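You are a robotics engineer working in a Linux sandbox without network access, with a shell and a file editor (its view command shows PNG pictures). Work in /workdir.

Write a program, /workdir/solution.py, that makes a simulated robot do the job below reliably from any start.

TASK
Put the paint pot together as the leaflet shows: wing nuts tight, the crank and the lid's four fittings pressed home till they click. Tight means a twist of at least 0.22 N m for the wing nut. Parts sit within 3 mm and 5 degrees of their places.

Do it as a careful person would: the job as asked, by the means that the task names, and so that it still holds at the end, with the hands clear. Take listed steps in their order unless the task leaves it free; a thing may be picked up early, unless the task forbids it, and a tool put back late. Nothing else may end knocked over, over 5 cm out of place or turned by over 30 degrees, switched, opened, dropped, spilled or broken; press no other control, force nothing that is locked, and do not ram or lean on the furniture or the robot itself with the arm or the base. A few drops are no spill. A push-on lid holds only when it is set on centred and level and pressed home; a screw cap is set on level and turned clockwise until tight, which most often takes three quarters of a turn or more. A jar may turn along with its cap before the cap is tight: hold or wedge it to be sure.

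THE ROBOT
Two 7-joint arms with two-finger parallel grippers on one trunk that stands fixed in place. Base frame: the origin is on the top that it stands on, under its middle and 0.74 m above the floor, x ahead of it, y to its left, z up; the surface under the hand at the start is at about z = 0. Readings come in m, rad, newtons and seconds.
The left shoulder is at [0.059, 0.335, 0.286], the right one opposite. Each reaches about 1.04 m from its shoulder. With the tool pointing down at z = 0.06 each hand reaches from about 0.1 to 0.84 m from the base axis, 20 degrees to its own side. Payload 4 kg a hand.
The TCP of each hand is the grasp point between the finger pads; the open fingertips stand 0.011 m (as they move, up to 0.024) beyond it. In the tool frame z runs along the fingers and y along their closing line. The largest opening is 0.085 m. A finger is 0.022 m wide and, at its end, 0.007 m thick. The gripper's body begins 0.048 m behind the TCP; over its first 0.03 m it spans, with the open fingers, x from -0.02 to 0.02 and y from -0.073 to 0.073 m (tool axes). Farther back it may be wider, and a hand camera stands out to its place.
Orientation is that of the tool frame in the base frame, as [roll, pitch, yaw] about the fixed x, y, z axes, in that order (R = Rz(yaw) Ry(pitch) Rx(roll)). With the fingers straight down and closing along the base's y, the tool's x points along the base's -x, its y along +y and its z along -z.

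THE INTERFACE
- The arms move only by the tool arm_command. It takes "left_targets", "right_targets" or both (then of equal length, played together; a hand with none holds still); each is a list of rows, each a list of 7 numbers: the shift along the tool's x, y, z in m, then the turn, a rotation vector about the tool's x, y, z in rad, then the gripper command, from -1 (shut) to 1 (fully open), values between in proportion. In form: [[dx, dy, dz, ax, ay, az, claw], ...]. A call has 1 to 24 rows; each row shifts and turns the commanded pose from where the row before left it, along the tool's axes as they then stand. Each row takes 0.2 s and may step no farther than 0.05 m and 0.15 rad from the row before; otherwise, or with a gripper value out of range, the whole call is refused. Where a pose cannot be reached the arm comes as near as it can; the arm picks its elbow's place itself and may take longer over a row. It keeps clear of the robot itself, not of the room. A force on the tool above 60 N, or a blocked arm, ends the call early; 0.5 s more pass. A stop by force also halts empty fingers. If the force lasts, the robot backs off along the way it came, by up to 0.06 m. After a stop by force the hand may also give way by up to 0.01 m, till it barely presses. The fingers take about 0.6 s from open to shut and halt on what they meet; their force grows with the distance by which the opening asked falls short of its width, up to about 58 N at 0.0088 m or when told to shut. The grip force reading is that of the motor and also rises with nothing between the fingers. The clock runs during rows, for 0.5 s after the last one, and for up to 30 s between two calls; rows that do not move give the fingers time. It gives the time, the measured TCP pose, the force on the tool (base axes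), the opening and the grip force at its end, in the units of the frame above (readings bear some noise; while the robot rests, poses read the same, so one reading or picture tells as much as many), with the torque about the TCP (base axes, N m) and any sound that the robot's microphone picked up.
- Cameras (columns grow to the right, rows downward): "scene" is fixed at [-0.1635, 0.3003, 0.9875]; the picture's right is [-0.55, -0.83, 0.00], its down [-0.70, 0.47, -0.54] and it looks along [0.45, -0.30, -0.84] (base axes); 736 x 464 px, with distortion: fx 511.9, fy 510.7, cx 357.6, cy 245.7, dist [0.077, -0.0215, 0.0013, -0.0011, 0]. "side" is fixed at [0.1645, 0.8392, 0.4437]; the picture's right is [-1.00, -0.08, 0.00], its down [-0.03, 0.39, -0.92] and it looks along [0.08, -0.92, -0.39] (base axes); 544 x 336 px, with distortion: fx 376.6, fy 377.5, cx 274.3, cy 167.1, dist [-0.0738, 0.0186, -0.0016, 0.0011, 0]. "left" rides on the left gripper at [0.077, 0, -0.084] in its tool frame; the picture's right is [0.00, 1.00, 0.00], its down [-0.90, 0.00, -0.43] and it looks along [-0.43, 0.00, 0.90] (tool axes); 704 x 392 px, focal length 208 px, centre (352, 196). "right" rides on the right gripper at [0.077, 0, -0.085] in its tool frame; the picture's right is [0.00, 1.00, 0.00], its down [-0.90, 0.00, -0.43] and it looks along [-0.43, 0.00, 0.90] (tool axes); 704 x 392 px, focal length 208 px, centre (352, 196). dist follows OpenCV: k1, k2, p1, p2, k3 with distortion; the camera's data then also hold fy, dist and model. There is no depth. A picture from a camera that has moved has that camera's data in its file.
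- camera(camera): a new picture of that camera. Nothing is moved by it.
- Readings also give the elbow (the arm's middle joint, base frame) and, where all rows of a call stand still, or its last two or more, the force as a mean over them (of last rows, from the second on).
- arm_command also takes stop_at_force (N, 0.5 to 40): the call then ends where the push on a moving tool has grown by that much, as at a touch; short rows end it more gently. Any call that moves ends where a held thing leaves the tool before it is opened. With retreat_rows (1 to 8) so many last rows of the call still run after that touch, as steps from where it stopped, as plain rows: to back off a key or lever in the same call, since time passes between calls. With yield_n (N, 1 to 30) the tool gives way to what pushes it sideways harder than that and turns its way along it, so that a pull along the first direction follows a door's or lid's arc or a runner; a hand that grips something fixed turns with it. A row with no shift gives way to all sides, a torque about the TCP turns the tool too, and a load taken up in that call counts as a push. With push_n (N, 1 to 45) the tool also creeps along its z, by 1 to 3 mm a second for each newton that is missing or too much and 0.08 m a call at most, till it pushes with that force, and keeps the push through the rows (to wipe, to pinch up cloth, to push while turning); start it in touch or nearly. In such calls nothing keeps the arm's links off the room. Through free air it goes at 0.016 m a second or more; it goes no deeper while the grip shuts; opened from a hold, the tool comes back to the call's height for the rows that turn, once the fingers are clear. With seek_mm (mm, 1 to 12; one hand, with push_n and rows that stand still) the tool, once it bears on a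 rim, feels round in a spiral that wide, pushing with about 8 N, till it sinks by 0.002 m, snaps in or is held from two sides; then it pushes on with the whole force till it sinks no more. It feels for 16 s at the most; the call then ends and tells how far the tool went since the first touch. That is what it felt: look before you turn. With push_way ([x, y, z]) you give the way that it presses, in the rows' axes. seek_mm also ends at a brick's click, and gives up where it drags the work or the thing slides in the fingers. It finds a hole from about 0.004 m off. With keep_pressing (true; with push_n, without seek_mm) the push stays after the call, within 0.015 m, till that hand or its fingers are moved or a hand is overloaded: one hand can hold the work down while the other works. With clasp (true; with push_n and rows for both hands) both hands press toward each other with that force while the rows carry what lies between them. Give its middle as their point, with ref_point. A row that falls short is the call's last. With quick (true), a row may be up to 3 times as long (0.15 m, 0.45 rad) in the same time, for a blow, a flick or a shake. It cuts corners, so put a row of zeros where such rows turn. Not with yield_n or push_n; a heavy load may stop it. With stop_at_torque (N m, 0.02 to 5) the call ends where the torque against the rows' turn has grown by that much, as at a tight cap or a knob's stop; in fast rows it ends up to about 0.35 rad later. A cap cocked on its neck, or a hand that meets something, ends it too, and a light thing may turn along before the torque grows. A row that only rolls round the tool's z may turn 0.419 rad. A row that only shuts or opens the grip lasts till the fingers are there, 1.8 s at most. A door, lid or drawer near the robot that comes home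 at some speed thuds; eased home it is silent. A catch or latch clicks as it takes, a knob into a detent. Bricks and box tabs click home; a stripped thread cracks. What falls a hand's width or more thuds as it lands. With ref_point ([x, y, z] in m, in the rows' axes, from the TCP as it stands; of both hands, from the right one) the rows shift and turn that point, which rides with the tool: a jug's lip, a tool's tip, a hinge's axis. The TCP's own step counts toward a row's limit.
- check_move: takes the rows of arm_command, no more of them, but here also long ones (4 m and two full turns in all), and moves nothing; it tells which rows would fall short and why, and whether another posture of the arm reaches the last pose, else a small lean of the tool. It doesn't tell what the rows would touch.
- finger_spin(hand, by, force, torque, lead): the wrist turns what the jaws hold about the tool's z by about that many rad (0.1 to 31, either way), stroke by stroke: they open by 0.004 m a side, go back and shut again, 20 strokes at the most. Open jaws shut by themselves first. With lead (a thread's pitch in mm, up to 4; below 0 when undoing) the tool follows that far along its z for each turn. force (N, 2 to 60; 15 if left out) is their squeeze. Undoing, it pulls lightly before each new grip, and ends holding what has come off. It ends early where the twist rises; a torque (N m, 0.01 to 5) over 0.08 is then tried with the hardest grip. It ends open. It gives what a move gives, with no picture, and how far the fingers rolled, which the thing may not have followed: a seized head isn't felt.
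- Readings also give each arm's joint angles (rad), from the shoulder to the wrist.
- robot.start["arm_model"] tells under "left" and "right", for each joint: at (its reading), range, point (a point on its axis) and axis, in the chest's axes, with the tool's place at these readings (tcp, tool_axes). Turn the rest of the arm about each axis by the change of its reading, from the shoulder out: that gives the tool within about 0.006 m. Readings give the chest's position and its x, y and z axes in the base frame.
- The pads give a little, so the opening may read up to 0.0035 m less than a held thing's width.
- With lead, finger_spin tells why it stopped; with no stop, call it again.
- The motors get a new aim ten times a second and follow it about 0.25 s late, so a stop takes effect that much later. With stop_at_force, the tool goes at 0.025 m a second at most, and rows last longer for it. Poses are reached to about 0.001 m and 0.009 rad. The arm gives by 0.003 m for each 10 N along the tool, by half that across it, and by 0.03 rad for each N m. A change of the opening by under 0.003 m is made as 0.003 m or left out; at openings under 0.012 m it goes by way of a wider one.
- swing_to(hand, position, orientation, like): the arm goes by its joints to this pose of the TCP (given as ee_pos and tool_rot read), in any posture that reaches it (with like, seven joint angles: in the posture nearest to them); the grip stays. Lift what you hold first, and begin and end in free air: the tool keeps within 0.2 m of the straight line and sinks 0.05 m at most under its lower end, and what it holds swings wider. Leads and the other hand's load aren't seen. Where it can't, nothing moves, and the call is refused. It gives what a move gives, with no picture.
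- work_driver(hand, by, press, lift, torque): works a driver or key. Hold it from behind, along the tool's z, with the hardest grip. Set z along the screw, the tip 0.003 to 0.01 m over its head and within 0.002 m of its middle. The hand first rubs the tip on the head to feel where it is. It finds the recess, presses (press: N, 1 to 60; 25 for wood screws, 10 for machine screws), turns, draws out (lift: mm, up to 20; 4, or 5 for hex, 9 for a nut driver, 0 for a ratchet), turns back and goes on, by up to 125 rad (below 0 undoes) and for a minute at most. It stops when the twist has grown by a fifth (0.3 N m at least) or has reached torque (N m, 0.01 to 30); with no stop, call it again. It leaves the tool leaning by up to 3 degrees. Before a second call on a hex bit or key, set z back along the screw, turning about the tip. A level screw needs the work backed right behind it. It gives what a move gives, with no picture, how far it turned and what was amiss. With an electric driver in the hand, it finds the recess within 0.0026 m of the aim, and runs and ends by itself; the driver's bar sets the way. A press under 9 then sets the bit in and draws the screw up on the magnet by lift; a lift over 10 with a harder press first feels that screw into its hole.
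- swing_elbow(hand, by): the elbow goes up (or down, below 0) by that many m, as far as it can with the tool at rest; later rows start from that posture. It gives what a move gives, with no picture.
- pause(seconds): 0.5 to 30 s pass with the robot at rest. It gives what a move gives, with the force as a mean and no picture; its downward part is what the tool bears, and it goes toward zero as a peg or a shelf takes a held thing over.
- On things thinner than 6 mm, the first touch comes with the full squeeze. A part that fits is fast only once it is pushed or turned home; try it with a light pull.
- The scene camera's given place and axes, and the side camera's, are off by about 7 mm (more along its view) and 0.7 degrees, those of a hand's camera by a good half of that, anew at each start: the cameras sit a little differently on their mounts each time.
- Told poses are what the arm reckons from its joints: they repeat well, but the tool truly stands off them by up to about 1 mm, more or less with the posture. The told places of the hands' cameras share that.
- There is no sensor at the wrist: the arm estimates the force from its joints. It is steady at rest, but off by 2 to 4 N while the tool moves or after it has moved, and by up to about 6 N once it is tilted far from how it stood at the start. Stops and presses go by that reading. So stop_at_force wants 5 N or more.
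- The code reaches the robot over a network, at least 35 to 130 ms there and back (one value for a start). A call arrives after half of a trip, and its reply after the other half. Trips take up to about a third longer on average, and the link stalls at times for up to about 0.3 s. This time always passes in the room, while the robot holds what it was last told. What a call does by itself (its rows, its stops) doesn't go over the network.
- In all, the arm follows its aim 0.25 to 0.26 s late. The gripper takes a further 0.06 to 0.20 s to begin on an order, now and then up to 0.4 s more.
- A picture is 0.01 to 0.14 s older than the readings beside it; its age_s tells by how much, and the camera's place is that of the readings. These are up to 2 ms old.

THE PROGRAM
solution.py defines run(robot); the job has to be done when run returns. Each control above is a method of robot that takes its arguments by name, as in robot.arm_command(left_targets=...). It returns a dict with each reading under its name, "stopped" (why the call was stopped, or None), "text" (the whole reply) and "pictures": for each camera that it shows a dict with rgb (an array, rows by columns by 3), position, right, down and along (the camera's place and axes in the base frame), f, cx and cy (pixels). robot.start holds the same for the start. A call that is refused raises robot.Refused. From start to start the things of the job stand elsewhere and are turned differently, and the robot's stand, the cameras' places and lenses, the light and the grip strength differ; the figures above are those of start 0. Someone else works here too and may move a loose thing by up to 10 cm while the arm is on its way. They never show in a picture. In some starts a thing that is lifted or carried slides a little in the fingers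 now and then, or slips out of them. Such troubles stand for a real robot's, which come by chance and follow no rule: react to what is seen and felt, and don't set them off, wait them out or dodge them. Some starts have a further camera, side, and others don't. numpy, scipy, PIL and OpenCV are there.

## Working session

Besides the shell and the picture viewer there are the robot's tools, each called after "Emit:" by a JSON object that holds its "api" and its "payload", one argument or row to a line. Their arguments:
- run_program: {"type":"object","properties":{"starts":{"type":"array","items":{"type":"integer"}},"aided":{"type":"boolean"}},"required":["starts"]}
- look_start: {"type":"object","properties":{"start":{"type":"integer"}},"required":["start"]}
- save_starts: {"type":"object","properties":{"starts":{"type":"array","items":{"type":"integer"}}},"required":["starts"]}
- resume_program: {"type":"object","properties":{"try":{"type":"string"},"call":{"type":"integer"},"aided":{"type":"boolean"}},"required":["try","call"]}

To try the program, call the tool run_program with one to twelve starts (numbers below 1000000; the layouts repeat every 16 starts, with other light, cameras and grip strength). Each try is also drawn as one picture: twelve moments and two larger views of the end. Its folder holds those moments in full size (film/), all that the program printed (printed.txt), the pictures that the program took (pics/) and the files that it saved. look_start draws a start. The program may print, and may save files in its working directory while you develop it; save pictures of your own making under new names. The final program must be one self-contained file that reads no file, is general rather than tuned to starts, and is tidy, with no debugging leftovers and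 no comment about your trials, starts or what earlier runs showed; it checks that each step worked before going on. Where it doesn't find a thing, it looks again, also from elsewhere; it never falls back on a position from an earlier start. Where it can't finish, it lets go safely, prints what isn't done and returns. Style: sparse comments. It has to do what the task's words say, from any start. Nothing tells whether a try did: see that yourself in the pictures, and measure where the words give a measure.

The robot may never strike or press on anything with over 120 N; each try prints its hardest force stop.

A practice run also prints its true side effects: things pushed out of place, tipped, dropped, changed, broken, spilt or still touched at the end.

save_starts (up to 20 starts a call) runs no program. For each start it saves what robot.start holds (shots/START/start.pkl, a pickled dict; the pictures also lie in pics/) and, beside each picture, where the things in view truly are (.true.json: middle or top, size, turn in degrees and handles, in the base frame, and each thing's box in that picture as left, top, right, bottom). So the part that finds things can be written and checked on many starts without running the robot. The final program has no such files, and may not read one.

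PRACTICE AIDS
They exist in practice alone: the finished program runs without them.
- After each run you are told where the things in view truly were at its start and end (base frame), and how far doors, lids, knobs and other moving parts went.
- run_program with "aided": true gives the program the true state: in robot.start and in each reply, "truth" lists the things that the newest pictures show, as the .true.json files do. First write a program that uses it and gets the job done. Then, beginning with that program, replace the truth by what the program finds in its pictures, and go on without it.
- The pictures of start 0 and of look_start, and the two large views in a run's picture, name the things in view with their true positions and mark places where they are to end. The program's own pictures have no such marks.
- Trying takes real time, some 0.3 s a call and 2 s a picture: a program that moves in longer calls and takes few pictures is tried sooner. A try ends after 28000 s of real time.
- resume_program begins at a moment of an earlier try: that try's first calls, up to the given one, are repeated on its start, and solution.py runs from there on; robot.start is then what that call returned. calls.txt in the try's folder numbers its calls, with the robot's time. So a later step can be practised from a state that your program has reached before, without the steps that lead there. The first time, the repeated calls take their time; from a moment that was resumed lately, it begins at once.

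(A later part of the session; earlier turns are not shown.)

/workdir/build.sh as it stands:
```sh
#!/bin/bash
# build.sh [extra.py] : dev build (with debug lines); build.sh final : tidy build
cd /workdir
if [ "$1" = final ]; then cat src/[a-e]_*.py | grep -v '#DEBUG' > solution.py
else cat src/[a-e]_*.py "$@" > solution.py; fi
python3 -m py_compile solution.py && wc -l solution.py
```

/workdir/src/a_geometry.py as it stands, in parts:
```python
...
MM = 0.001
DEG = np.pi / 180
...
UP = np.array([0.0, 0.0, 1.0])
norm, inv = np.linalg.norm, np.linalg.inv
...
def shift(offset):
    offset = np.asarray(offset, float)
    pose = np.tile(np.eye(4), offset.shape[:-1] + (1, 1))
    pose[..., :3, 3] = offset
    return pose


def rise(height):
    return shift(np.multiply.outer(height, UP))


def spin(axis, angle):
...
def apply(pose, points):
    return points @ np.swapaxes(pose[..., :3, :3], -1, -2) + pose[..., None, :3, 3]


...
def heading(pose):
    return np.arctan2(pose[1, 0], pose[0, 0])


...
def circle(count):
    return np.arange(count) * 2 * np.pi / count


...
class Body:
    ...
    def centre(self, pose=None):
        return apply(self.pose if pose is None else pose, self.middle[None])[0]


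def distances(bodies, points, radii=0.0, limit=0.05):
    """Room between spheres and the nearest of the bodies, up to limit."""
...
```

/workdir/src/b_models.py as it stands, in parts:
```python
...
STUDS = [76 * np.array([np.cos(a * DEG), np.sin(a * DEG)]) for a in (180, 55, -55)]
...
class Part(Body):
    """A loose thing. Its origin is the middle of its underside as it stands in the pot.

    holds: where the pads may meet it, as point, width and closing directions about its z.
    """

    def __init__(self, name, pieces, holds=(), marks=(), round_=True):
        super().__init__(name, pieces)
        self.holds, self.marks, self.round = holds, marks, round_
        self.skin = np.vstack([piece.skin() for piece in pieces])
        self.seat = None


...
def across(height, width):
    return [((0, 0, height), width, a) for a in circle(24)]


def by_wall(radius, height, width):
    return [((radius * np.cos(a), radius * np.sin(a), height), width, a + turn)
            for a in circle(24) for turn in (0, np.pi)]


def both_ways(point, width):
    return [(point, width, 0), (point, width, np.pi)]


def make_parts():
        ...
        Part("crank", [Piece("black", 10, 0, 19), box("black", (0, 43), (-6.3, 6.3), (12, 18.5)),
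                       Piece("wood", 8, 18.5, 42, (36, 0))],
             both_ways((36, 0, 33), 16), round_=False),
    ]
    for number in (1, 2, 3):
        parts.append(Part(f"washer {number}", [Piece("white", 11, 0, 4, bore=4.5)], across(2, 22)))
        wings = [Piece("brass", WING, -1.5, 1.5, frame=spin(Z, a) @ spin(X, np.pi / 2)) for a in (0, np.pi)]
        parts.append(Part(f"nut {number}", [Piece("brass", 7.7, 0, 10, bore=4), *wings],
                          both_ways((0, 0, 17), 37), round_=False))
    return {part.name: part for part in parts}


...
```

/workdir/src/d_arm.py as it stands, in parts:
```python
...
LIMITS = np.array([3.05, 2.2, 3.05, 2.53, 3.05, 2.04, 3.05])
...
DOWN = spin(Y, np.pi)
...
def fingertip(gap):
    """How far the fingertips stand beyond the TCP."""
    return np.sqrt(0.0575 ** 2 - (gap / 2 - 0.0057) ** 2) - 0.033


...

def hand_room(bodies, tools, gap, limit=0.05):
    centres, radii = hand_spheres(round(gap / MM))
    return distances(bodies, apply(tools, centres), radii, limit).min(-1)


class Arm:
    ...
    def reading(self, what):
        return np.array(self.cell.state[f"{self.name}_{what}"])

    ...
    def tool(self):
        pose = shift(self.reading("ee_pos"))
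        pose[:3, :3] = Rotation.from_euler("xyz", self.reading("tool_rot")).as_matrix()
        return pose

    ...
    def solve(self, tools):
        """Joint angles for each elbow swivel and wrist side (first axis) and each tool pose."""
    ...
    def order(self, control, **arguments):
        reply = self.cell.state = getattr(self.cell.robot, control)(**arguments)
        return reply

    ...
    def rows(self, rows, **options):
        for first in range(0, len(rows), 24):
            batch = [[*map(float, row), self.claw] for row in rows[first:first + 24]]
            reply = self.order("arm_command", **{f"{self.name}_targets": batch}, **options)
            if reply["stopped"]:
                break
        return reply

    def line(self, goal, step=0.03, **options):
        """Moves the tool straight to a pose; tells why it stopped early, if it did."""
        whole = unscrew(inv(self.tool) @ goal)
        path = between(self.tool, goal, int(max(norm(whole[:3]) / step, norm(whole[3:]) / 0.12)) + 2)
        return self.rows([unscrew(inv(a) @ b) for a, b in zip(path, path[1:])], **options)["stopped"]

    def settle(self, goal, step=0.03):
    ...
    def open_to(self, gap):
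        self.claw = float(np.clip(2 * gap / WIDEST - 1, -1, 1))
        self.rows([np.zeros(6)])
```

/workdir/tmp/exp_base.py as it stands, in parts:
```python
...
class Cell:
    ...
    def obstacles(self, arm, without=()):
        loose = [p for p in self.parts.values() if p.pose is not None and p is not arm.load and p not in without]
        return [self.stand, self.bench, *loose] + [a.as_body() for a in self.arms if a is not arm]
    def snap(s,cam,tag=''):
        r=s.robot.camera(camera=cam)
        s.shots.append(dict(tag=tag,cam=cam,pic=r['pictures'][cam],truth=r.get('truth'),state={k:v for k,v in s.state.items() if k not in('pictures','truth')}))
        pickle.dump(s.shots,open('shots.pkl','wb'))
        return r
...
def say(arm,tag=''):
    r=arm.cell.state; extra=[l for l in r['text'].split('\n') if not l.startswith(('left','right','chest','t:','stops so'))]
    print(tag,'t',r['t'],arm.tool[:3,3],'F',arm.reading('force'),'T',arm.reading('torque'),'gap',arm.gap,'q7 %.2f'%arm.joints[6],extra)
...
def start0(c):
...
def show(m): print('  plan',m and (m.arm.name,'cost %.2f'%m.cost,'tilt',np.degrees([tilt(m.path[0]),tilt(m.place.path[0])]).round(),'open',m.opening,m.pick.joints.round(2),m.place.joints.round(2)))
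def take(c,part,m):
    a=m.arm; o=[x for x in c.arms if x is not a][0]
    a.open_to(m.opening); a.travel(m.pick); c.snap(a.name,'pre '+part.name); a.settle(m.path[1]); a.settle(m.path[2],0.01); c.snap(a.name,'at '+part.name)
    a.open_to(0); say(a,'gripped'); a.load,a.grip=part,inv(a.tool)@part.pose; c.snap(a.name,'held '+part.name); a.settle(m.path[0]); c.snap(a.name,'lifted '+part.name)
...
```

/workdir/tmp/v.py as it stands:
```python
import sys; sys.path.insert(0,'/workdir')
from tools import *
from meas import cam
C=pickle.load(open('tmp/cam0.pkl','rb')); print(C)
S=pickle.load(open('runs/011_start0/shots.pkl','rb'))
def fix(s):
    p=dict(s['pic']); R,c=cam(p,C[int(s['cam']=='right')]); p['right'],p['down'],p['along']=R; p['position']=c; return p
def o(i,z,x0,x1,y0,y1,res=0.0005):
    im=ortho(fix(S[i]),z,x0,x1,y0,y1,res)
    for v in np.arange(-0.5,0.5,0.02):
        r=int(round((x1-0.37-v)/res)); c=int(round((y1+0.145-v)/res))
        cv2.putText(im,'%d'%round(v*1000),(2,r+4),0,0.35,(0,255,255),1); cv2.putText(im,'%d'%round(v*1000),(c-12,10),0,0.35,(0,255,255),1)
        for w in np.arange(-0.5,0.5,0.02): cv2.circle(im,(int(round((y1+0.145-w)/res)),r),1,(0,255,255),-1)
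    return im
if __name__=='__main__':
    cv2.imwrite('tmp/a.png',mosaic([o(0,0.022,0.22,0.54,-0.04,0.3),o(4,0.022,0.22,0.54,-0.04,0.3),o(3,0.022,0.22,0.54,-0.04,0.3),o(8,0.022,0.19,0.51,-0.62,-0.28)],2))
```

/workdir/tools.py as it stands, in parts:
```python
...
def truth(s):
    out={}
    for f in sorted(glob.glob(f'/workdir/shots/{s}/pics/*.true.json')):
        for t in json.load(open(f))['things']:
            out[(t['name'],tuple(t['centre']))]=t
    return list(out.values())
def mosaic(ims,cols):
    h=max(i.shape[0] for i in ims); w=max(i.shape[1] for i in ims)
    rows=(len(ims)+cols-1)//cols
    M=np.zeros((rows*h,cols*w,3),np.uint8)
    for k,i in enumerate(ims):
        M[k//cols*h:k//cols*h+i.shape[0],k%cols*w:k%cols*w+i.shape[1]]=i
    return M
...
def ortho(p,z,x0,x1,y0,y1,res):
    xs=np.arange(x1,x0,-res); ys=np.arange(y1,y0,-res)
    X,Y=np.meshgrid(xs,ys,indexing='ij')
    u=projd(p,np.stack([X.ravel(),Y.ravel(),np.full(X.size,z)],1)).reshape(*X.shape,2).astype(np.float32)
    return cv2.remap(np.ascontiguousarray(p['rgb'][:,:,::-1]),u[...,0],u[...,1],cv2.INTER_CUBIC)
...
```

Emit:
{"api": "resume_program", "payload": {
  "try": "017_start0",
  "call": 175,
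  "aided": true
}}

```text
start 0: the program ran to its end; ended at 378 s after 55 calls; force stops 0; side effects: pot nut2 is still touched; picture: runs/018_start0/film.png
truly, at the start (base frame, m): pot liner middle [0.455, -0.345, 0.061], turned -90.0 degrees; paint stirrer middle [0.161, -0.068, 0.077], turned -130.0 degrees; lid gasket middle [0.3, -0.475, 0.025], turned -90.0 degrees; pot lid middle [0.43, 0.085, 0.04], turned -90.0 degrees; nylon washer middle [0.245, 0.005, 0.023], turned -90.0 degrees; nylon washer middle [0.245, 0.06, 0.023], turned -90.0 degrees; nylon washer middle [0.245, 0.115, 0.023], turned -90.0 degrees; wing nut middle [0.292, -0.316, 0.02], turned -177.0 degrees; wing nut middle [0.161, -0.249, 0.008], turned -161.0 degrees; wing nut middle [0.168, 0.13, 0.008], turned -146.0 degrees; pressure gauge middle [0.183, 0.186, 0.02], turned -109.0 degrees; relief valve middle [0.227, 0.278, 0.02], turned 128.0 degrees; air coupler middle [0.365, 0.355, 0.009], turned 57.0 degrees; pickup tube middle [0.455, -0.485, 0.072], turned -90.0 degrees; stirrer crank middle [0.485, 0.308, 0.021], turned 110.0 degrees; paint pot middle [0.37, -0.145, 0.078], turned -90.0 degrees
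truly, at the end (base frame, m): paint stirrer middle [0.37, -0.145, 0.101], turned -134.0 degrees; pot lid middle [0.371, -0.144, 0.136], turned -90.0 degrees; nylon washer middle [0.294, -0.144, 0.126], turned -90.0 degrees; nylon washer middle [0.414, -0.083, 0.126], turned -91.0 degrees; nylon washer middle [0.413, -0.207, 0.126], turned -92.0 degrees; wing nut middle [0.29, -0.316, 0.02], turned -177.0 degrees; wing nut middle [0.294, -0.145, 0.139], turned 69.0 degrees; wing nut middle [0.168, 0.13, 0.008], turned -146.0 degrees; pressure gauge middle [0.183, 0.186, 0.02], turned -109.0 degrees; relief valve middle [0.225, 0.276, 0.02], turned -156.0 degrees; air coupler middle [0.365, 0.355, 0.009], turned 57.0 degrees; pickup tube middle [0.455, -0.485, 0.072], turned -90.0 degrees; stirrer crank middle [0.485, 0.308, 0.021], turned 110.0 degrees; paint pot middle [0.37, -0.145, 0.078], turned -90.0 degrees; pot board middle [0.48, -0.145, 0.036], turned -90.0 degrees; leaflet middle [0.652, -0.145, 0.145], turned -90.0 degrees
yaw -81.3 T [-0.4   0.11 -0.09] F [2.9 1.9 0.3] nut -172.0 0.139 pot -90.0 [0.37, -0.145]
yaw -85.7 T [-0.38  0.32  0.03] F [ 4.1  1.5 -0.7] nut -176.0 0.139 pot -90.0 [0.37, -0.145]
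yaw -90.2 T [-0.49  0.08  0.12] F [ 2.3  1.6 -0.7] nut 180.0 0.139 pot -90.0 [0.37, -0.145]
yaw -95.0 T [-0.55 -0.03  0.01] F [1.6 4.3 0.8] nut 175.0 0.139 pot -90.0 [0.37, -0.145]
yaw -99.6 T [-0.21 -0.06  0.01] F [ 1.3  2.8 -0.4] nut 170.0 0.139 pot -90.0 [0.37, -0.145]
yaw -104.0 T [-0.1   0.16  0.07] F [2.4 2.8 0.7] nut 166.0 0.139 pot -90.0 [0.37, -0.145]
yaw -108.7 T [-0.03  0.15 -0.14] F [1.6 0.6 1.2] nut 161.0 0.139 pot -90.0 [0.37, -0.145]
yaw -113.3 T [-0.22  0.22 -0.2 ] F [2.3 2.4 1.6] nut 156.0 0.139 pot -90.0 [0.37, -0.145]
yaw -118.0 T [-0.07  0.24 -0.09] F [0.9 1.2 1.4] nut 152.0 0.139 pot -90.0 [0.37, -0.145]
yaw -122.5 T [-0.23  0.11 -0.03] F [0.4 2.1 0.8] nut 147.0 0.139 pot -90.0 [0.37, -0.145]
yaw -126.9 T [-0.3   0.31 -0.07] F [1.8 1.4 1.3] nut 143.0 0.139 pot -90.0 [0.37, -0.145]
yaw -131.5 T [-0.38  0.16 -0.11] F [1.2 2.5 0.9] nut 138.0 0.139 pot -90.0 [0.37, -0.145]
yaw -136.2 T [-0.31 -0.02 -0.06] F [ 1.2  1.4 -0.7] nut 133.0 0.139 pot -90.0 [0.37, -0.145]
yaw -140.6 T [-0.33 -0.12 -0.07] F [ 0.3  1.5 -0.3] nut 129.0 0.139 pot -90.0 [0.37, -0.145]
yaw -145.1 T [-0.27  0.03  0.08] F [ 1.7  3.4 -0.5] nut 125.0 0.139 pot -90.0 [0.37, -0.145]
yaw -149.9 T [ 0.09 -0.2   0.  ] F [0.2 1.4 0.3] nut 120.0 0.139 pot -90.0 [0.37, -0.145]
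yaw -154.5 T [-0.08 -0.17 -0.01] F [1.4 3.4 0.2] nut 115.0 0.139 pot -90.0 [0.37, -0.145]
yaw -158.8 T [ 0.21 -0.11 -0.07] F [ 1.6  2.2 -1. ] nut 111.0 0.139 pot -90.0 [0.37, -0.145]
yaw -163.4 T [ 0.    0.21 -0.02] F [ 2.7  3.8 -0.8] nut 106.0 0.139 pot -90.0 [0.37, -0.145]
yaw -168.1 T [-0.04  0.08  0.04] F [ 2.4  3.9 -0.3] nut 102.0 0.139 pot -90.0 [0.37, -0.145]
yaw -172.9 T [-0.3   0.02 -0.08] F [ 2.1  4.7 -0.5] nut 97.0 0.139 pot -90.0 [0.37, -0.145]
yaw -177.5 T [-0.42 -0.16 -0.03] F [ 1.   6.2 -1.2] nut 92.0 0.139 pot -90.0 [0.37, -0.145]
yaw 178.1 T [-0.16 -0.08  0.02] F [ 1.8  5.2 -0.4] nut 88.0 0.139 pot -90.0 [0.37, -0.145]
yaw 173.4 T [-0.17 -0.02 -0.15] F [ 2.4  5.2 -1.2] nut 83.0 0.139 pot -90.0 [0.37, -0.145]
yaw 168.8 T [-0.17 -0.01 -0.09] F [ 2.   5.8 -2.5] nut 78.0 0.139 pot -90.0 [0.37, -0.145]
yaw 164.4 T [-0.06 -0.08  0.07] F [ 2.4  5.4 -2.1] nut 74.0 0.139 pot -90.0 [0.37, -0.145]
yaw 159.8 T [0.29 0.02 0.15] F [ 3.5  4.4 -1.8] nut 69.0 0.139 pot -90.0 [0.37, -0.145]
```

```bash
cd /workdir && tail -1 runs/018_start0/calls.txt; cat > tmp/e1.py <<'E'
def run(robot):
    c=Cell(robot); P=start0(c); L,R=c.arms; a=L; stud=P+np.r_[STUDS[0]*MM,0.135]
    def tell():
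        T=c.snap('left')['truth']; n=[t for t in T if t['name']=='wing nut' and t['centre'][2]>0.1][0]; p=[t for t in T if t['name']=='paint pot'][0]
        print('yaw %.1f'%np.degrees(heading(a.tool)),'T',a.reading('torque'),'F',a.reading('force'),'nut',n['yaw'],n['centre'][2],'pot',p['yaw'],p['centre'][:2])
    a.open_to(0.05); a.rows([[0,0,0,0,0,-np.pi/8]]*8); a.open_to(0); tell()
    for k in range(24):
        if a.rows([[0,0,0,0,0,0.12]])['stopped']: print(c.state['stopped'])
        tell()
        if a.reading('torque')[2]>1.2: break
E
./build.sh tmp/exp_base.py tmp/e1.py
```

```text
230 378.1 s camera
656 solution.py
```

Emit:
{"api": "resume_program", "payload": {
  "try": "018_start0",
  "call": 230,
  "aided": true
}}

```text
start 0: the program ran to its end; ended at 405 s after 52 calls; force stops 0; side effects: pot nut2 is still touched; picture: runs/019_start0/film.png
truly, at the start (base frame, m): pot liner middle [0.455, -0.345, 0.061], turned -90.0 degrees; paint stirrer middle [0.161, -0.068, 0.077], turned -130.0 degrees; lid gasket middle [0.3, -0.475, 0.025], turned -90.0 degrees; pot lid middle [0.43, 0.085, 0.04], turned -90.0 degrees; nylon washer middle [0.245, 0.005, 0.023], turned -90.0 degrees; nylon washer middle [0.245, 0.06, 0.023], turned -90.0 degrees; nylon washer middle [0.245, 0.115, 0.023], turned -90.0 degrees; wing nut middle [0.292, -0.316, 0.02], turned -177.0 degrees; wing nut middle [0.161, -0.249, 0.008], turned -161.0 degrees; wing nut middle [0.168, 0.13, 0.008], turned -146.0 degrees; pressure gauge middle [0.183, 0.186, 0.02], turned -109.0 degrees; relief valve middle [0.227, 0.278, 0.02], turned 128.0 degrees; air coupler middle [0.365, 0.355, 0.009], turned 57.0 degrees; pickup tube middle [0.455, -0.485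, 0.072], turned -90.0 degrees; stirrer crank middle [0.485, 0.308, 0.021], turned 110.0 degrees; paint pot middle [0.37, -0.145, 0.078], turned -90.0 degrees
truly, at the end (base frame, m): paint stirrer middle [0.37, -0.145, 0.101], turned -134.0 degrees; pot lid middle [0.369, -0.145, 0.14], turned -90.0 degrees; nylon washer middle [0.293, -0.145, 0.125], turned -90.0 degrees; nylon washer middle [0.413, -0.083, 0.133], turned -91.0 degrees; nylon washer middle [0.413, -0.207, 0.132], turned -92.0 degrees; wing nut middle [0.29, -0.316, 0.02], turned -177.0 degrees; wing nut middle [0.294, -0.145, 0.138], turned -94.0 degrees; wing nut middle [0.168, 0.13, 0.008], turned -146.0 degrees; pressure gauge middle [0.183, 0.186, 0.02], turned -109.0 degrees; relief valve middle [0.225, 0.276, 0.02], turned -156.0 degrees; air coupler middle [0.365, 0.355, 0.009], turned 57.0 degrees; pickup tube middle [0.455, -0.485, 0.072], turned -90.0 degrees; stirrer crank middle [0.485, 0.308, 0.021], turned 110.0 degrees; paint pot middle [0.37, -0.145, 0.078], turned -90.0 degrees; pot board middle [0.48, -0.145, 0.036], turned -90.0 degrees; leaflet middle [0.652, -0.145, 0.145], turned -90.0 degrees
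yaw -20.2 T [-0.23  0.   -0.08] F [ 1.1  4.3 -0.5] nut 69.0 0.139 pot -90.0 [0.37, -0.145]
yaw -27.0 T [-0.29 -0.06 -0.05] F [ 0.9  3.7 -0.2] nut 62.0 0.139 pot -90.0 [0.37, -0.145]
yaw -34.0 T [ 0.28 -0.34  0.06] F [ 1.1  3.1 -0.5] nut 56.0 0.139 pot -90.0 [0.37, -0.145]
yaw -41.1 T [ 0.18 -0.17 -0.02] F [ 1.2  2.7 -0.7] nut 48.0 0.139 pot -90.0 [0.37, -0.145]
yaw -47.6 T [ 0.18 -0.02  0.03] F [ 1.8  2.7 -0.6] nut 42.0 0.139 pot -90.0 [0.37, -0.145]
yaw -54.8 T [ 0.1  -0.05 -0.1 ] F [ 2.   3.7 -0.7] nut 35.0 0.139 pot -90.0 [0.37, -0.145]
yaw -61.7 T [ 0.19 -0.08 -0.12] F [ 2.9  3.5 -1.7] nut 28.0 0.139 pot -90.0 [0.37, -0.145]
yaw -68.5 T [-0.34  0.04 -0.15] F [2.3 6.4 0.4] nut 21.0 0.139 pot -90.0 [0.37, -0.145]
yaw -75.3 T [-0.09 -0.18 -0.06] F [1.7 4.1 0.1] nut 14.0 0.139 pot -90.0 [0.37, -0.145]
yaw -82.1 T [ 0.01 -0.17 -0.12] F [ 0.   2.9 -0.5] nut 7.0 0.139 pot -90.0 [0.37, -0.145]
yaw -89.0 T [-0.09 -0.23 -0.1 ] F [ 0.6  4.4 -1.6] nut 0.0 0.139 pot -90.0 [0.37, -0.145]
yaw -96.2 T [-0.01 -0.44  0.01] F [ 0.3  3.  -0.2] nut -7.0 0.139 pot -90.0 [0.37, -0.145]
yaw -102.9 T [-0.26 -0.56  0.06] F [-0.4  5.2 -1.1] nut -13.0 0.139 pot -90.0 [0.37, -0.145]
yaw -109.6 T [-0.38 -0.41 -0.11] F [ 1.2  5.3 -1.5] nut -20.0 0.138 pot -90.0 [0.37, -0.145]
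yaw -116.4 T [-0.18 -0.4   0.  ] F [ 1.2  4.3 -1.3] nut -27.0 0.138 pot -90.0 [0.37, -0.145]
yaw -123.2 T [-0.34 -0.12  0.  ] F [ 1.3  4.1 -0.6] nut -34.0 0.138 pot -90.0 [0.37, -0.145]
yaw -130.1 T [-0.32 -0.19  0.13] F [0.8 4.3 1.4] nut -41.0 0.138 pot -90.0 [0.37, -0.145]
yaw -136.8 T [-0.03 -0.26  0.21] F [ 0.7  2.1 -0.9] nut -47.0 0.138 pot -90.0 [0.37, -0.145]
yaw -144.0 T [-0.05 -0.49  0.23] F [-0.3  3.7 -0.4] nut -54.0 0.138 pot -90.0 [0.37, -0.145]
yaw -150.6 T [-0.22 -0.18  0.2 ] F [ 0.1  3.9 -1.1] nut -61.0 0.138 pot -90.0 [0.37, -0.145]
yaw -157.5 T [-0.11 -0.21  0.12] F [ 0.2  2.8 -1.5] nut -68.0 0.138 pot -90.0 [0.37, -0.145]
yaw -164.3 T [-0.11 -0.13  0.27] F [ 1.1  3.3 -1.2] nut -75.0 0.138 pot -90.0 [0.37, -0.145]
yaw -171.0 T [-0.11 -0.1   0.19] F [ 2.   3.2 -0.6] nut -81.0 0.138 pot -90.0 [0.37, -0.145]
yaw -178.4 T [-0.66  0.11  0.13] F [ 2.8  5.2 -0.3] nut -88.0 0.138 pot -90.0 [0.37, -0.145]
yaw 175.2 T [-0.45  0.08  0.07] F [ 2.2  5.4 -1.7] nut -94.0 0.138 pot -90.0 [0.37, -0.145]
```

```bash
cd /workdir
python3 - <<'E'
from tools import *
for s in range(16):
    print(s,[(t['tilt'],round((t['foot_top_z'][1]-t['foot_top_z'][0])*1000)) for t in truth(s) if t['name']=='wing nut'])
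E
cat > tmp/e1.py <<'E'
def run(robot):
    c=Cell(robot); P=start0(c); L,R=c.arms; a=L; part=c.parts['nut 2']; X0=part.centre()
    a.claw=-1; a.order('pause',seconds=1)
    for dz in (0.085,-0.075,0.1,-0.1,0.1):
        print(a.line(rise(dz)@a.tool,0.04)); say(a); c.tell('wing nut',near=X0,cam='left')
E
./build.sh tmp/exp_base.py tmp/e1.py
```

```text
0 [(90, 16), (90, 16), (90, 16)]
1 [(90, 16), (90, 16), (90, 16)]
2 [(90, 16), (90, 16), (90, 16)]
3 [(115, 24), (90, 16), (90, 16)]
4 [(90, 26), (92, 31), (90, 26)]
5 [(90, 16), (90, 16), (90, 16)]
6 [(90, 26), (90, 26), (90, 26)]
7 [(90, 16), (90, 16), (90, 26)]
8 [(90, 16), (90, 16), (90, 16)]
9 [(72, 35), (90, 26), (90, 16)]
10 [(90, 29), (90, 26), (90, 26)]
11 [(90, 16), (90, 16), (90, 16)]
12 [(90, 16), (90, 16), (90, 16)]
13 [(90, 16), (90, 16), (90, 16)]
14 [(90, 16), (90, 26), (90, 26)]
15 [(90, 26), (84, 30), (90, 26)]
651 solution.py
```

Emit:
{"api": "resume_program", "payload": {
  "try": "012_start0",
  "call": 112,
  "aided": true
}}

```text
start 0: the program ran to its end; ended at 139 s after 11 calls; force stops 0; side effects: pot nut2 is still touched; picture: runs/020_start0/film.png
truly, at the start (base frame, m): pot liner middle [0.455, -0.345, 0.061], turned -90.0 degrees; paint stirrer middle [0.161, -0.068, 0.077], turned -130.0 degrees; lid gasket middle [0.3, -0.475, 0.025], turned -90.0 degrees; pot lid middle [0.43, 0.085, 0.04], turned -90.0 degrees; nylon washer middle [0.245, 0.005, 0.023], turned -90.0 degrees; nylon washer middle [0.245, 0.06, 0.023], turned -90.0 degrees; nylon washer middle [0.245, 0.115, 0.023], turned -90.0 degrees; wing nut middle [0.292, -0.316, 0.02], turned -177.0 degrees; wing nut middle [0.161, -0.249, 0.008], turned -161.0 degrees; wing nut middle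 [0.168, 0.13, 0.008], turned -146.0 degrees; pressure gauge middle [0.183, 0.186, 0.02], turned -109.0 degrees; relief valve middle [0.227, 0.278, 0.02], turned 128.0 degrees; air coupler middle [0.365, 0.355, 0.009], turned 57.0 degrees; pickup tube middle [0.455, -0.485, 0.072], turned -90.0 degrees; stirrer crank middle [0.485, 0.308, 0.021], turned 110.0 degrees; paint pot middle [0.37, -0.145, 0.078], turned -90.0 degrees
truly, at the end (base frame, m): paint stirrer middle [0.37, -0.145, 0.101], turned -134.0 degrees; pot lid middle [0.371, -0.144, 0.136], turned -90.0 degrees; nylon washer middle [0.294, -0.144, 0.126], turned -90.0 degrees; nylon washer middle [0.414, -0.083, 0.126], turned -91.0 degrees; nylon washer middle [0.414, -0.207, 0.126], turned -92.0 degrees; wing nut middle [0.29, -0.316, 0.02], turned -177.0 degrees; wing nut middle [0.16, -0.249, 0.118], turned -160.0 degrees; wing nut middle [0.168, 0.13, 0.008], turned -146.0 degrees; pressure gauge middle [0.183, 0.186, 0.02], turned -109.0 degrees; relief valve middle [0.225, 0.276, 0.02], turned -156.0 degrees; air coupler middle [0.365, 0.355, 0.009], turned 57.0 degrees; pickup tube middle [0.455, -0.485, 0.072], turned -90.0 degrees; stirrer crank middle [0.485, 0.308, 0.021], turned 110.0 degrees; paint pot middle [0.37, -0.145, 0.078], turned -90.0 degrees; pot board middle [0.48, -0.145, 0.036], turned -90.0 degrees; leaflet middle [0.652, -0.145, 0.145], turned -90.0 degrees
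None
 t 133.5 [ 0.1564 -0.2383  0.111 ] F [ 0.4  0.6 -2.3] T [-0.11 -0.18  0.05] gap 0.0369 q7 1.66 []
   TRUE wing nut [0.16, -0.25, 0.092] -160.0 91 [0.084, 0.1]
None
 t 134.7 [ 0.1564 -0.2386  0.0362] F [-1.3  1.6 -0.3] T [-0.14 -0.07  0.16] gap 0.0369 q7 1.33 []
   TRUE wing nut [0.16, -0.25, 0.017] -160.0 91 [0.009, 0.026]
None
 t 136.0 [ 0.1559 -0.2384  0.1364] F [-0.6  1.7 -2.7] T [-0.23 -0.14  0.07] gap 0.0369 q7 1.77 []
   TRUE wing nut [0.16, -0.25, 0.117] -160.0 91 [0.109, 0.126]
None
 t 138.0 [ 0.1568 -0.2385  0.0368] F [ 0.5  0.2 -0.9] T [-0.07  0.04 -0.06] gap 0.0369 q7 1.33 []
   TRUE wing nut [0.161, -0.25, 0.018] -160.0 91 [0.009, 0.026]
None
 t 139.3 [ 0.1568 -0.2373  0.1369] F [ 2.   2.7 -1.4] T [-0.45  0.19 -0.51] gap 0.0369 q7 1.78 []
   TRUE wing nut [0.161, -0.249, 0.118] -160.0 91 [0.109, 0.126]
```

```bash
cd /workdir
python3 - <<'E'
s=open('src/b_models.py').read()
s=s.replace('''    holds: where the pads may meet it, as point, width and closing directions about its z.
''','''    A hold is a point between the pads, a width, a closing direction about the part's z, and how
    far the two contacts lie to either side of the closing line. Marks are holes that show.
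''')
s=s.replace("[((0, 0, height), width, a) for a in circle(24)]","[((0, 0, height), width, a, 0) for a in circle(24)]")
s=s.replace("width, a + turn)\n","width, a + turn, 0)\n")
s=s.replace('''def both_ways(point, width):
    return [(point, width, 0), (point, width, np.pi)]
''','''def both_ways(point, width, skews=(0,)):
    return [(point, width * np.cos(a * DEG), a * DEG + turn, max(width / 2 * np.sin(abs(a) * DEG) - 1.5, 0))
            for a in skews for turn in (0, np.pi)]
''')
s=s.replace("both_ways((0, 0, 17), 37)","both_ways((0, 0, 17.5), 37.2, (0, 10, -10, 19, -19))")
open('src/b_models.py','w').write(s)
s=open('src/d_arm.py').read()
s=s.replace('''def hand_room(''','''def tip_room(bodies, tools, gap):
    corners = np.array(list(product((-0.011, 0.011), (-gap / 2, gap / 2), [fingertip(gap)])))
    return distances(bodies, apply(tools, corners), limit=0.004).min(-1)


def hand_room(''')
open('src/d_arm.py','w').write(s)
E
cat > src/d_plan.py <<'E'


# ---------------------------------------------------------------- choosing grasps

PAD_SPOTS = np.array(list(product((0, 3, -3, 5.5, -5.5, 7.5, -7.5), (13, 10, 7, 5, 3.5, 2.2))))
STEEPEST = 62 * DEG


def tilt(tools):
    return np.arccos(np.clip(-tools[..., 2, 2], -1, 1))


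def grasps_at(cell, part, hold, target, arm):
    """The best places on the pads for a hold, each with an opening and a way in."""
    others = cell.obstacles(arm, without=[part])
    sideways, depth = PAD_SPOTS.T
    grasps = hold.frame @ shift(np.c_[-sideways, 0 * depth, depth] * MM - fingertip(hold.width) * UP)
    margin = np.minimum(11 - np.abs(sideways) - abs(hold.spread * np.cos(hold.pitch)),
                        depth - abs(hold.spread * np.sin(hold.pitch)))
    floor = tip_room(others, part.pose @ grasps, hold.width)
    seated = tip_room(others, rise(target.early) @ target.seats[::3, None] @ grasps, hold.width).max(0)
    costs = 4 / np.maximum(margin, 0.1) + np.abs(sideways) / 60 + 0.5 / depth + 0.2 * (floor < 0.001)
    fit = np.flatnonzero((margin > 1) & (floor > -0.0005) & (seated > 0.0005))
    fit = fit[np.argsort(costs[fit])][:12]
    if not len(fit):
        return []
    tools = part.pose @ grasps[fit]
    options = []
    ways = [UP] if tilt(tools[0]) < 0.2 else [UP, -tools[0, :3, 2]]
    for (detour, way), side in product(enumerate(ways), (0.008, 0.004)):
        opening = hold.width + 2 * side
        paths = shift(np.outer([0.085, 0.06, 0.04, 0.02, 0.007, 0], way)) @ tools[:, None]
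        room = hand_room(others, paths, opening, 0.007)
        own = hand_room([part], paths[:, 3:], opening, 0.002).min(1)
        spare = room[:, :-1].min(1)
        cost = costs[fit] + 200 * np.maximum(0.006 - spare, 0) + 60 * (0.008 - side) + 0.3 * detour
        for k in np.flatnonzero((room[:, -1] > -0.0005) & (own > 0.001) & (spare > 0.0025)):
            options.append(SimpleNamespace(cost=cost[k], grasp=grasps[fit[k]], width=hold.width, opening=opening,
                                           path=paths[k, [0, 2, 5]], touch=floor[fit[k]] < 0.001))
        if options and spare.max() > 0.005:
            break
    return sorted(options, key=lambda option: option.cost)[:3]


def release_at(cell, part, grasp, width, target, arm):
    """The best way to set a held part on one of the target's seats."""
    paths = rise(np.linspace(target.hover, target.early, 4)) @ (target.seats @ grasp)[:, None]
    costs = np.zeros(len(paths)) + target.costs
    free = np.flatnonzero((np.abs(arm.solve(paths[:, -1])) < LIMITS - 0.12).all(2).any(0))
    others = cell.obstacles(arm, without=[part])
    for gap in (width + 0.006, width):
        if not len(free):
            return None
        room = hand_room(others, np.concatenate([paths[free], rise(0.005) @ paths[free, -1:]], 1), gap, 0.007)
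        spare = np.delete(room, 3, 1).min(1)
        costs[free] += 100 * np.maximum(0.006 - spare, 0)
        free = free[(room[:, 3] > 0.0005) & (spare > 0.0025)]
    posture = arm.posture(paths[free], costs[free]) if len(free) else None
    if posture:
        posture.seat = target.seats[free[posture.index]]
    return posture


def plan_move(cell, part, target, enough=0.0):
    """An arm and a grasp that take the part from where it is to the target, or None."""
    pitches = circle(24)
    frames = np.array([shift(np.array(point) * MM) @ spin(Z, angle - np.pi / 2) @ DOWN
                       for point, _, angle, _ in part.holds])
    frames = (frames[:, None] @ spin(Y, pitches)).reshape(-1, 4, 4)
    taken, put = part.pose @ frames, target.seats[0] @ frames
    skew = np.abs(taken[:, 2, 1])
    costs = 0.9 * (tilt(taken) ** 2 + tilt(put) ** 2) + 5 * skew
    usable = np.flatnonzero((tilt(taken) < STEEPEST) & (tilt(put) < STEEPEST + 0.3) & (skew < 0.45))
    best = None
    for arm in sorted(cell.arms, key=lambda arm: norm(arm.shoulder - part.centre())) if len(usable) else ():
        reached = (np.abs(arm.solve(taken[usable] @ rise(-0.01))) < LIMITS - 0.1).all(2).any(0)
        for k in sorted(usable[reached], key=costs.__getitem__):
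            if best and (best.cost < costs[k] + 1.2 or best.cost < enough):
                break
            _, width, _, spread = part.holds[k // 24]
            hold = SimpleNamespace(frame=frames[k], width=width * MM, spread=spread, pitch=pitches[k % 24])
            for option in grasps_at(cell, part, hold, target, arm):
                option.cost += costs[k]
                pick = None if best and option.cost + 0.4 > best.cost else arm.posture([option.path])
                if pick is None:
                    break
                place = release_at(cell, part, option.grasp, option.width, target, arm)
                if place:
                    option.cost += pick.cost + place.cost
                    if best is None or option.cost < best.cost:
                        best = SimpleNamespace(**vars(option), arm=arm, pick=pick, place=place)
                    break
    return best
E
python3 - <<'E'
s=open('/workdir/tmp/exp_base.py').read()
s=s.replace("a.settle(m.path[2],0.01); c.snap(a.name,'at '+part.name)","touch(a,m); c.snap(a.name,'at '+part.name)")
s+='''
def touch(a,m):
    g=m.path[2]
    if m.touch:
        a.settle(rise(0.004)@g,0.01); st=a.line(rise(-0.006)@g,0.002,stop_at_force=6); say(a,'touch'); ext=(fingertip(m.width)-fingertip(a.gap))*-g[2,2]
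        dz=a.tool[2,3]+ext+0.0002-g[2,3]; print('   dz',dz); g=rise(dz if st else 0)@g
    a.settle(g,0.01)
'''
open('/workdir/tmp/exp_base.py','w').write(s)
E
cat > tmp/v2.py <<'E'
import sys; sys.path.insert(0,'/workdir'); sys.path.insert(0,'/workdir/tmp')
from v import *
X=(0.29,-0.316,0.02)
ims=[ortho(fix(S[i]),0.02,X[0]-.04,X[0]+.04,X[1]-.04,X[1]+.04,0.00025) for i in (7,8,9,11)]
print([fix(S[i])['position'] for i in (7,8,9,11)])
cv2.imwrite('tmp/a.png',mosaic(ims,4))
E
python3 tmp/v2.py
```

```text
(array([ 0.0066, -0.0001, -0.0013, -0.0003,  0.007 ,  0.0025]), array([-0.0003,  0.003 , -0.0052,  0.0033,  0.0029, -0.0016]))Traceback (most recent call last):
  File "/workdir/tmp/v2.py", line 4, in <module>
    ims=[ortho(fix(S[i]),0.02,X[0]-.04,X[0]+.04,X[1]-.04,X[1]+.04,0.00025) for i in (7,8,9,11)]
                   ~^^^
IndexError: list index out of range
```

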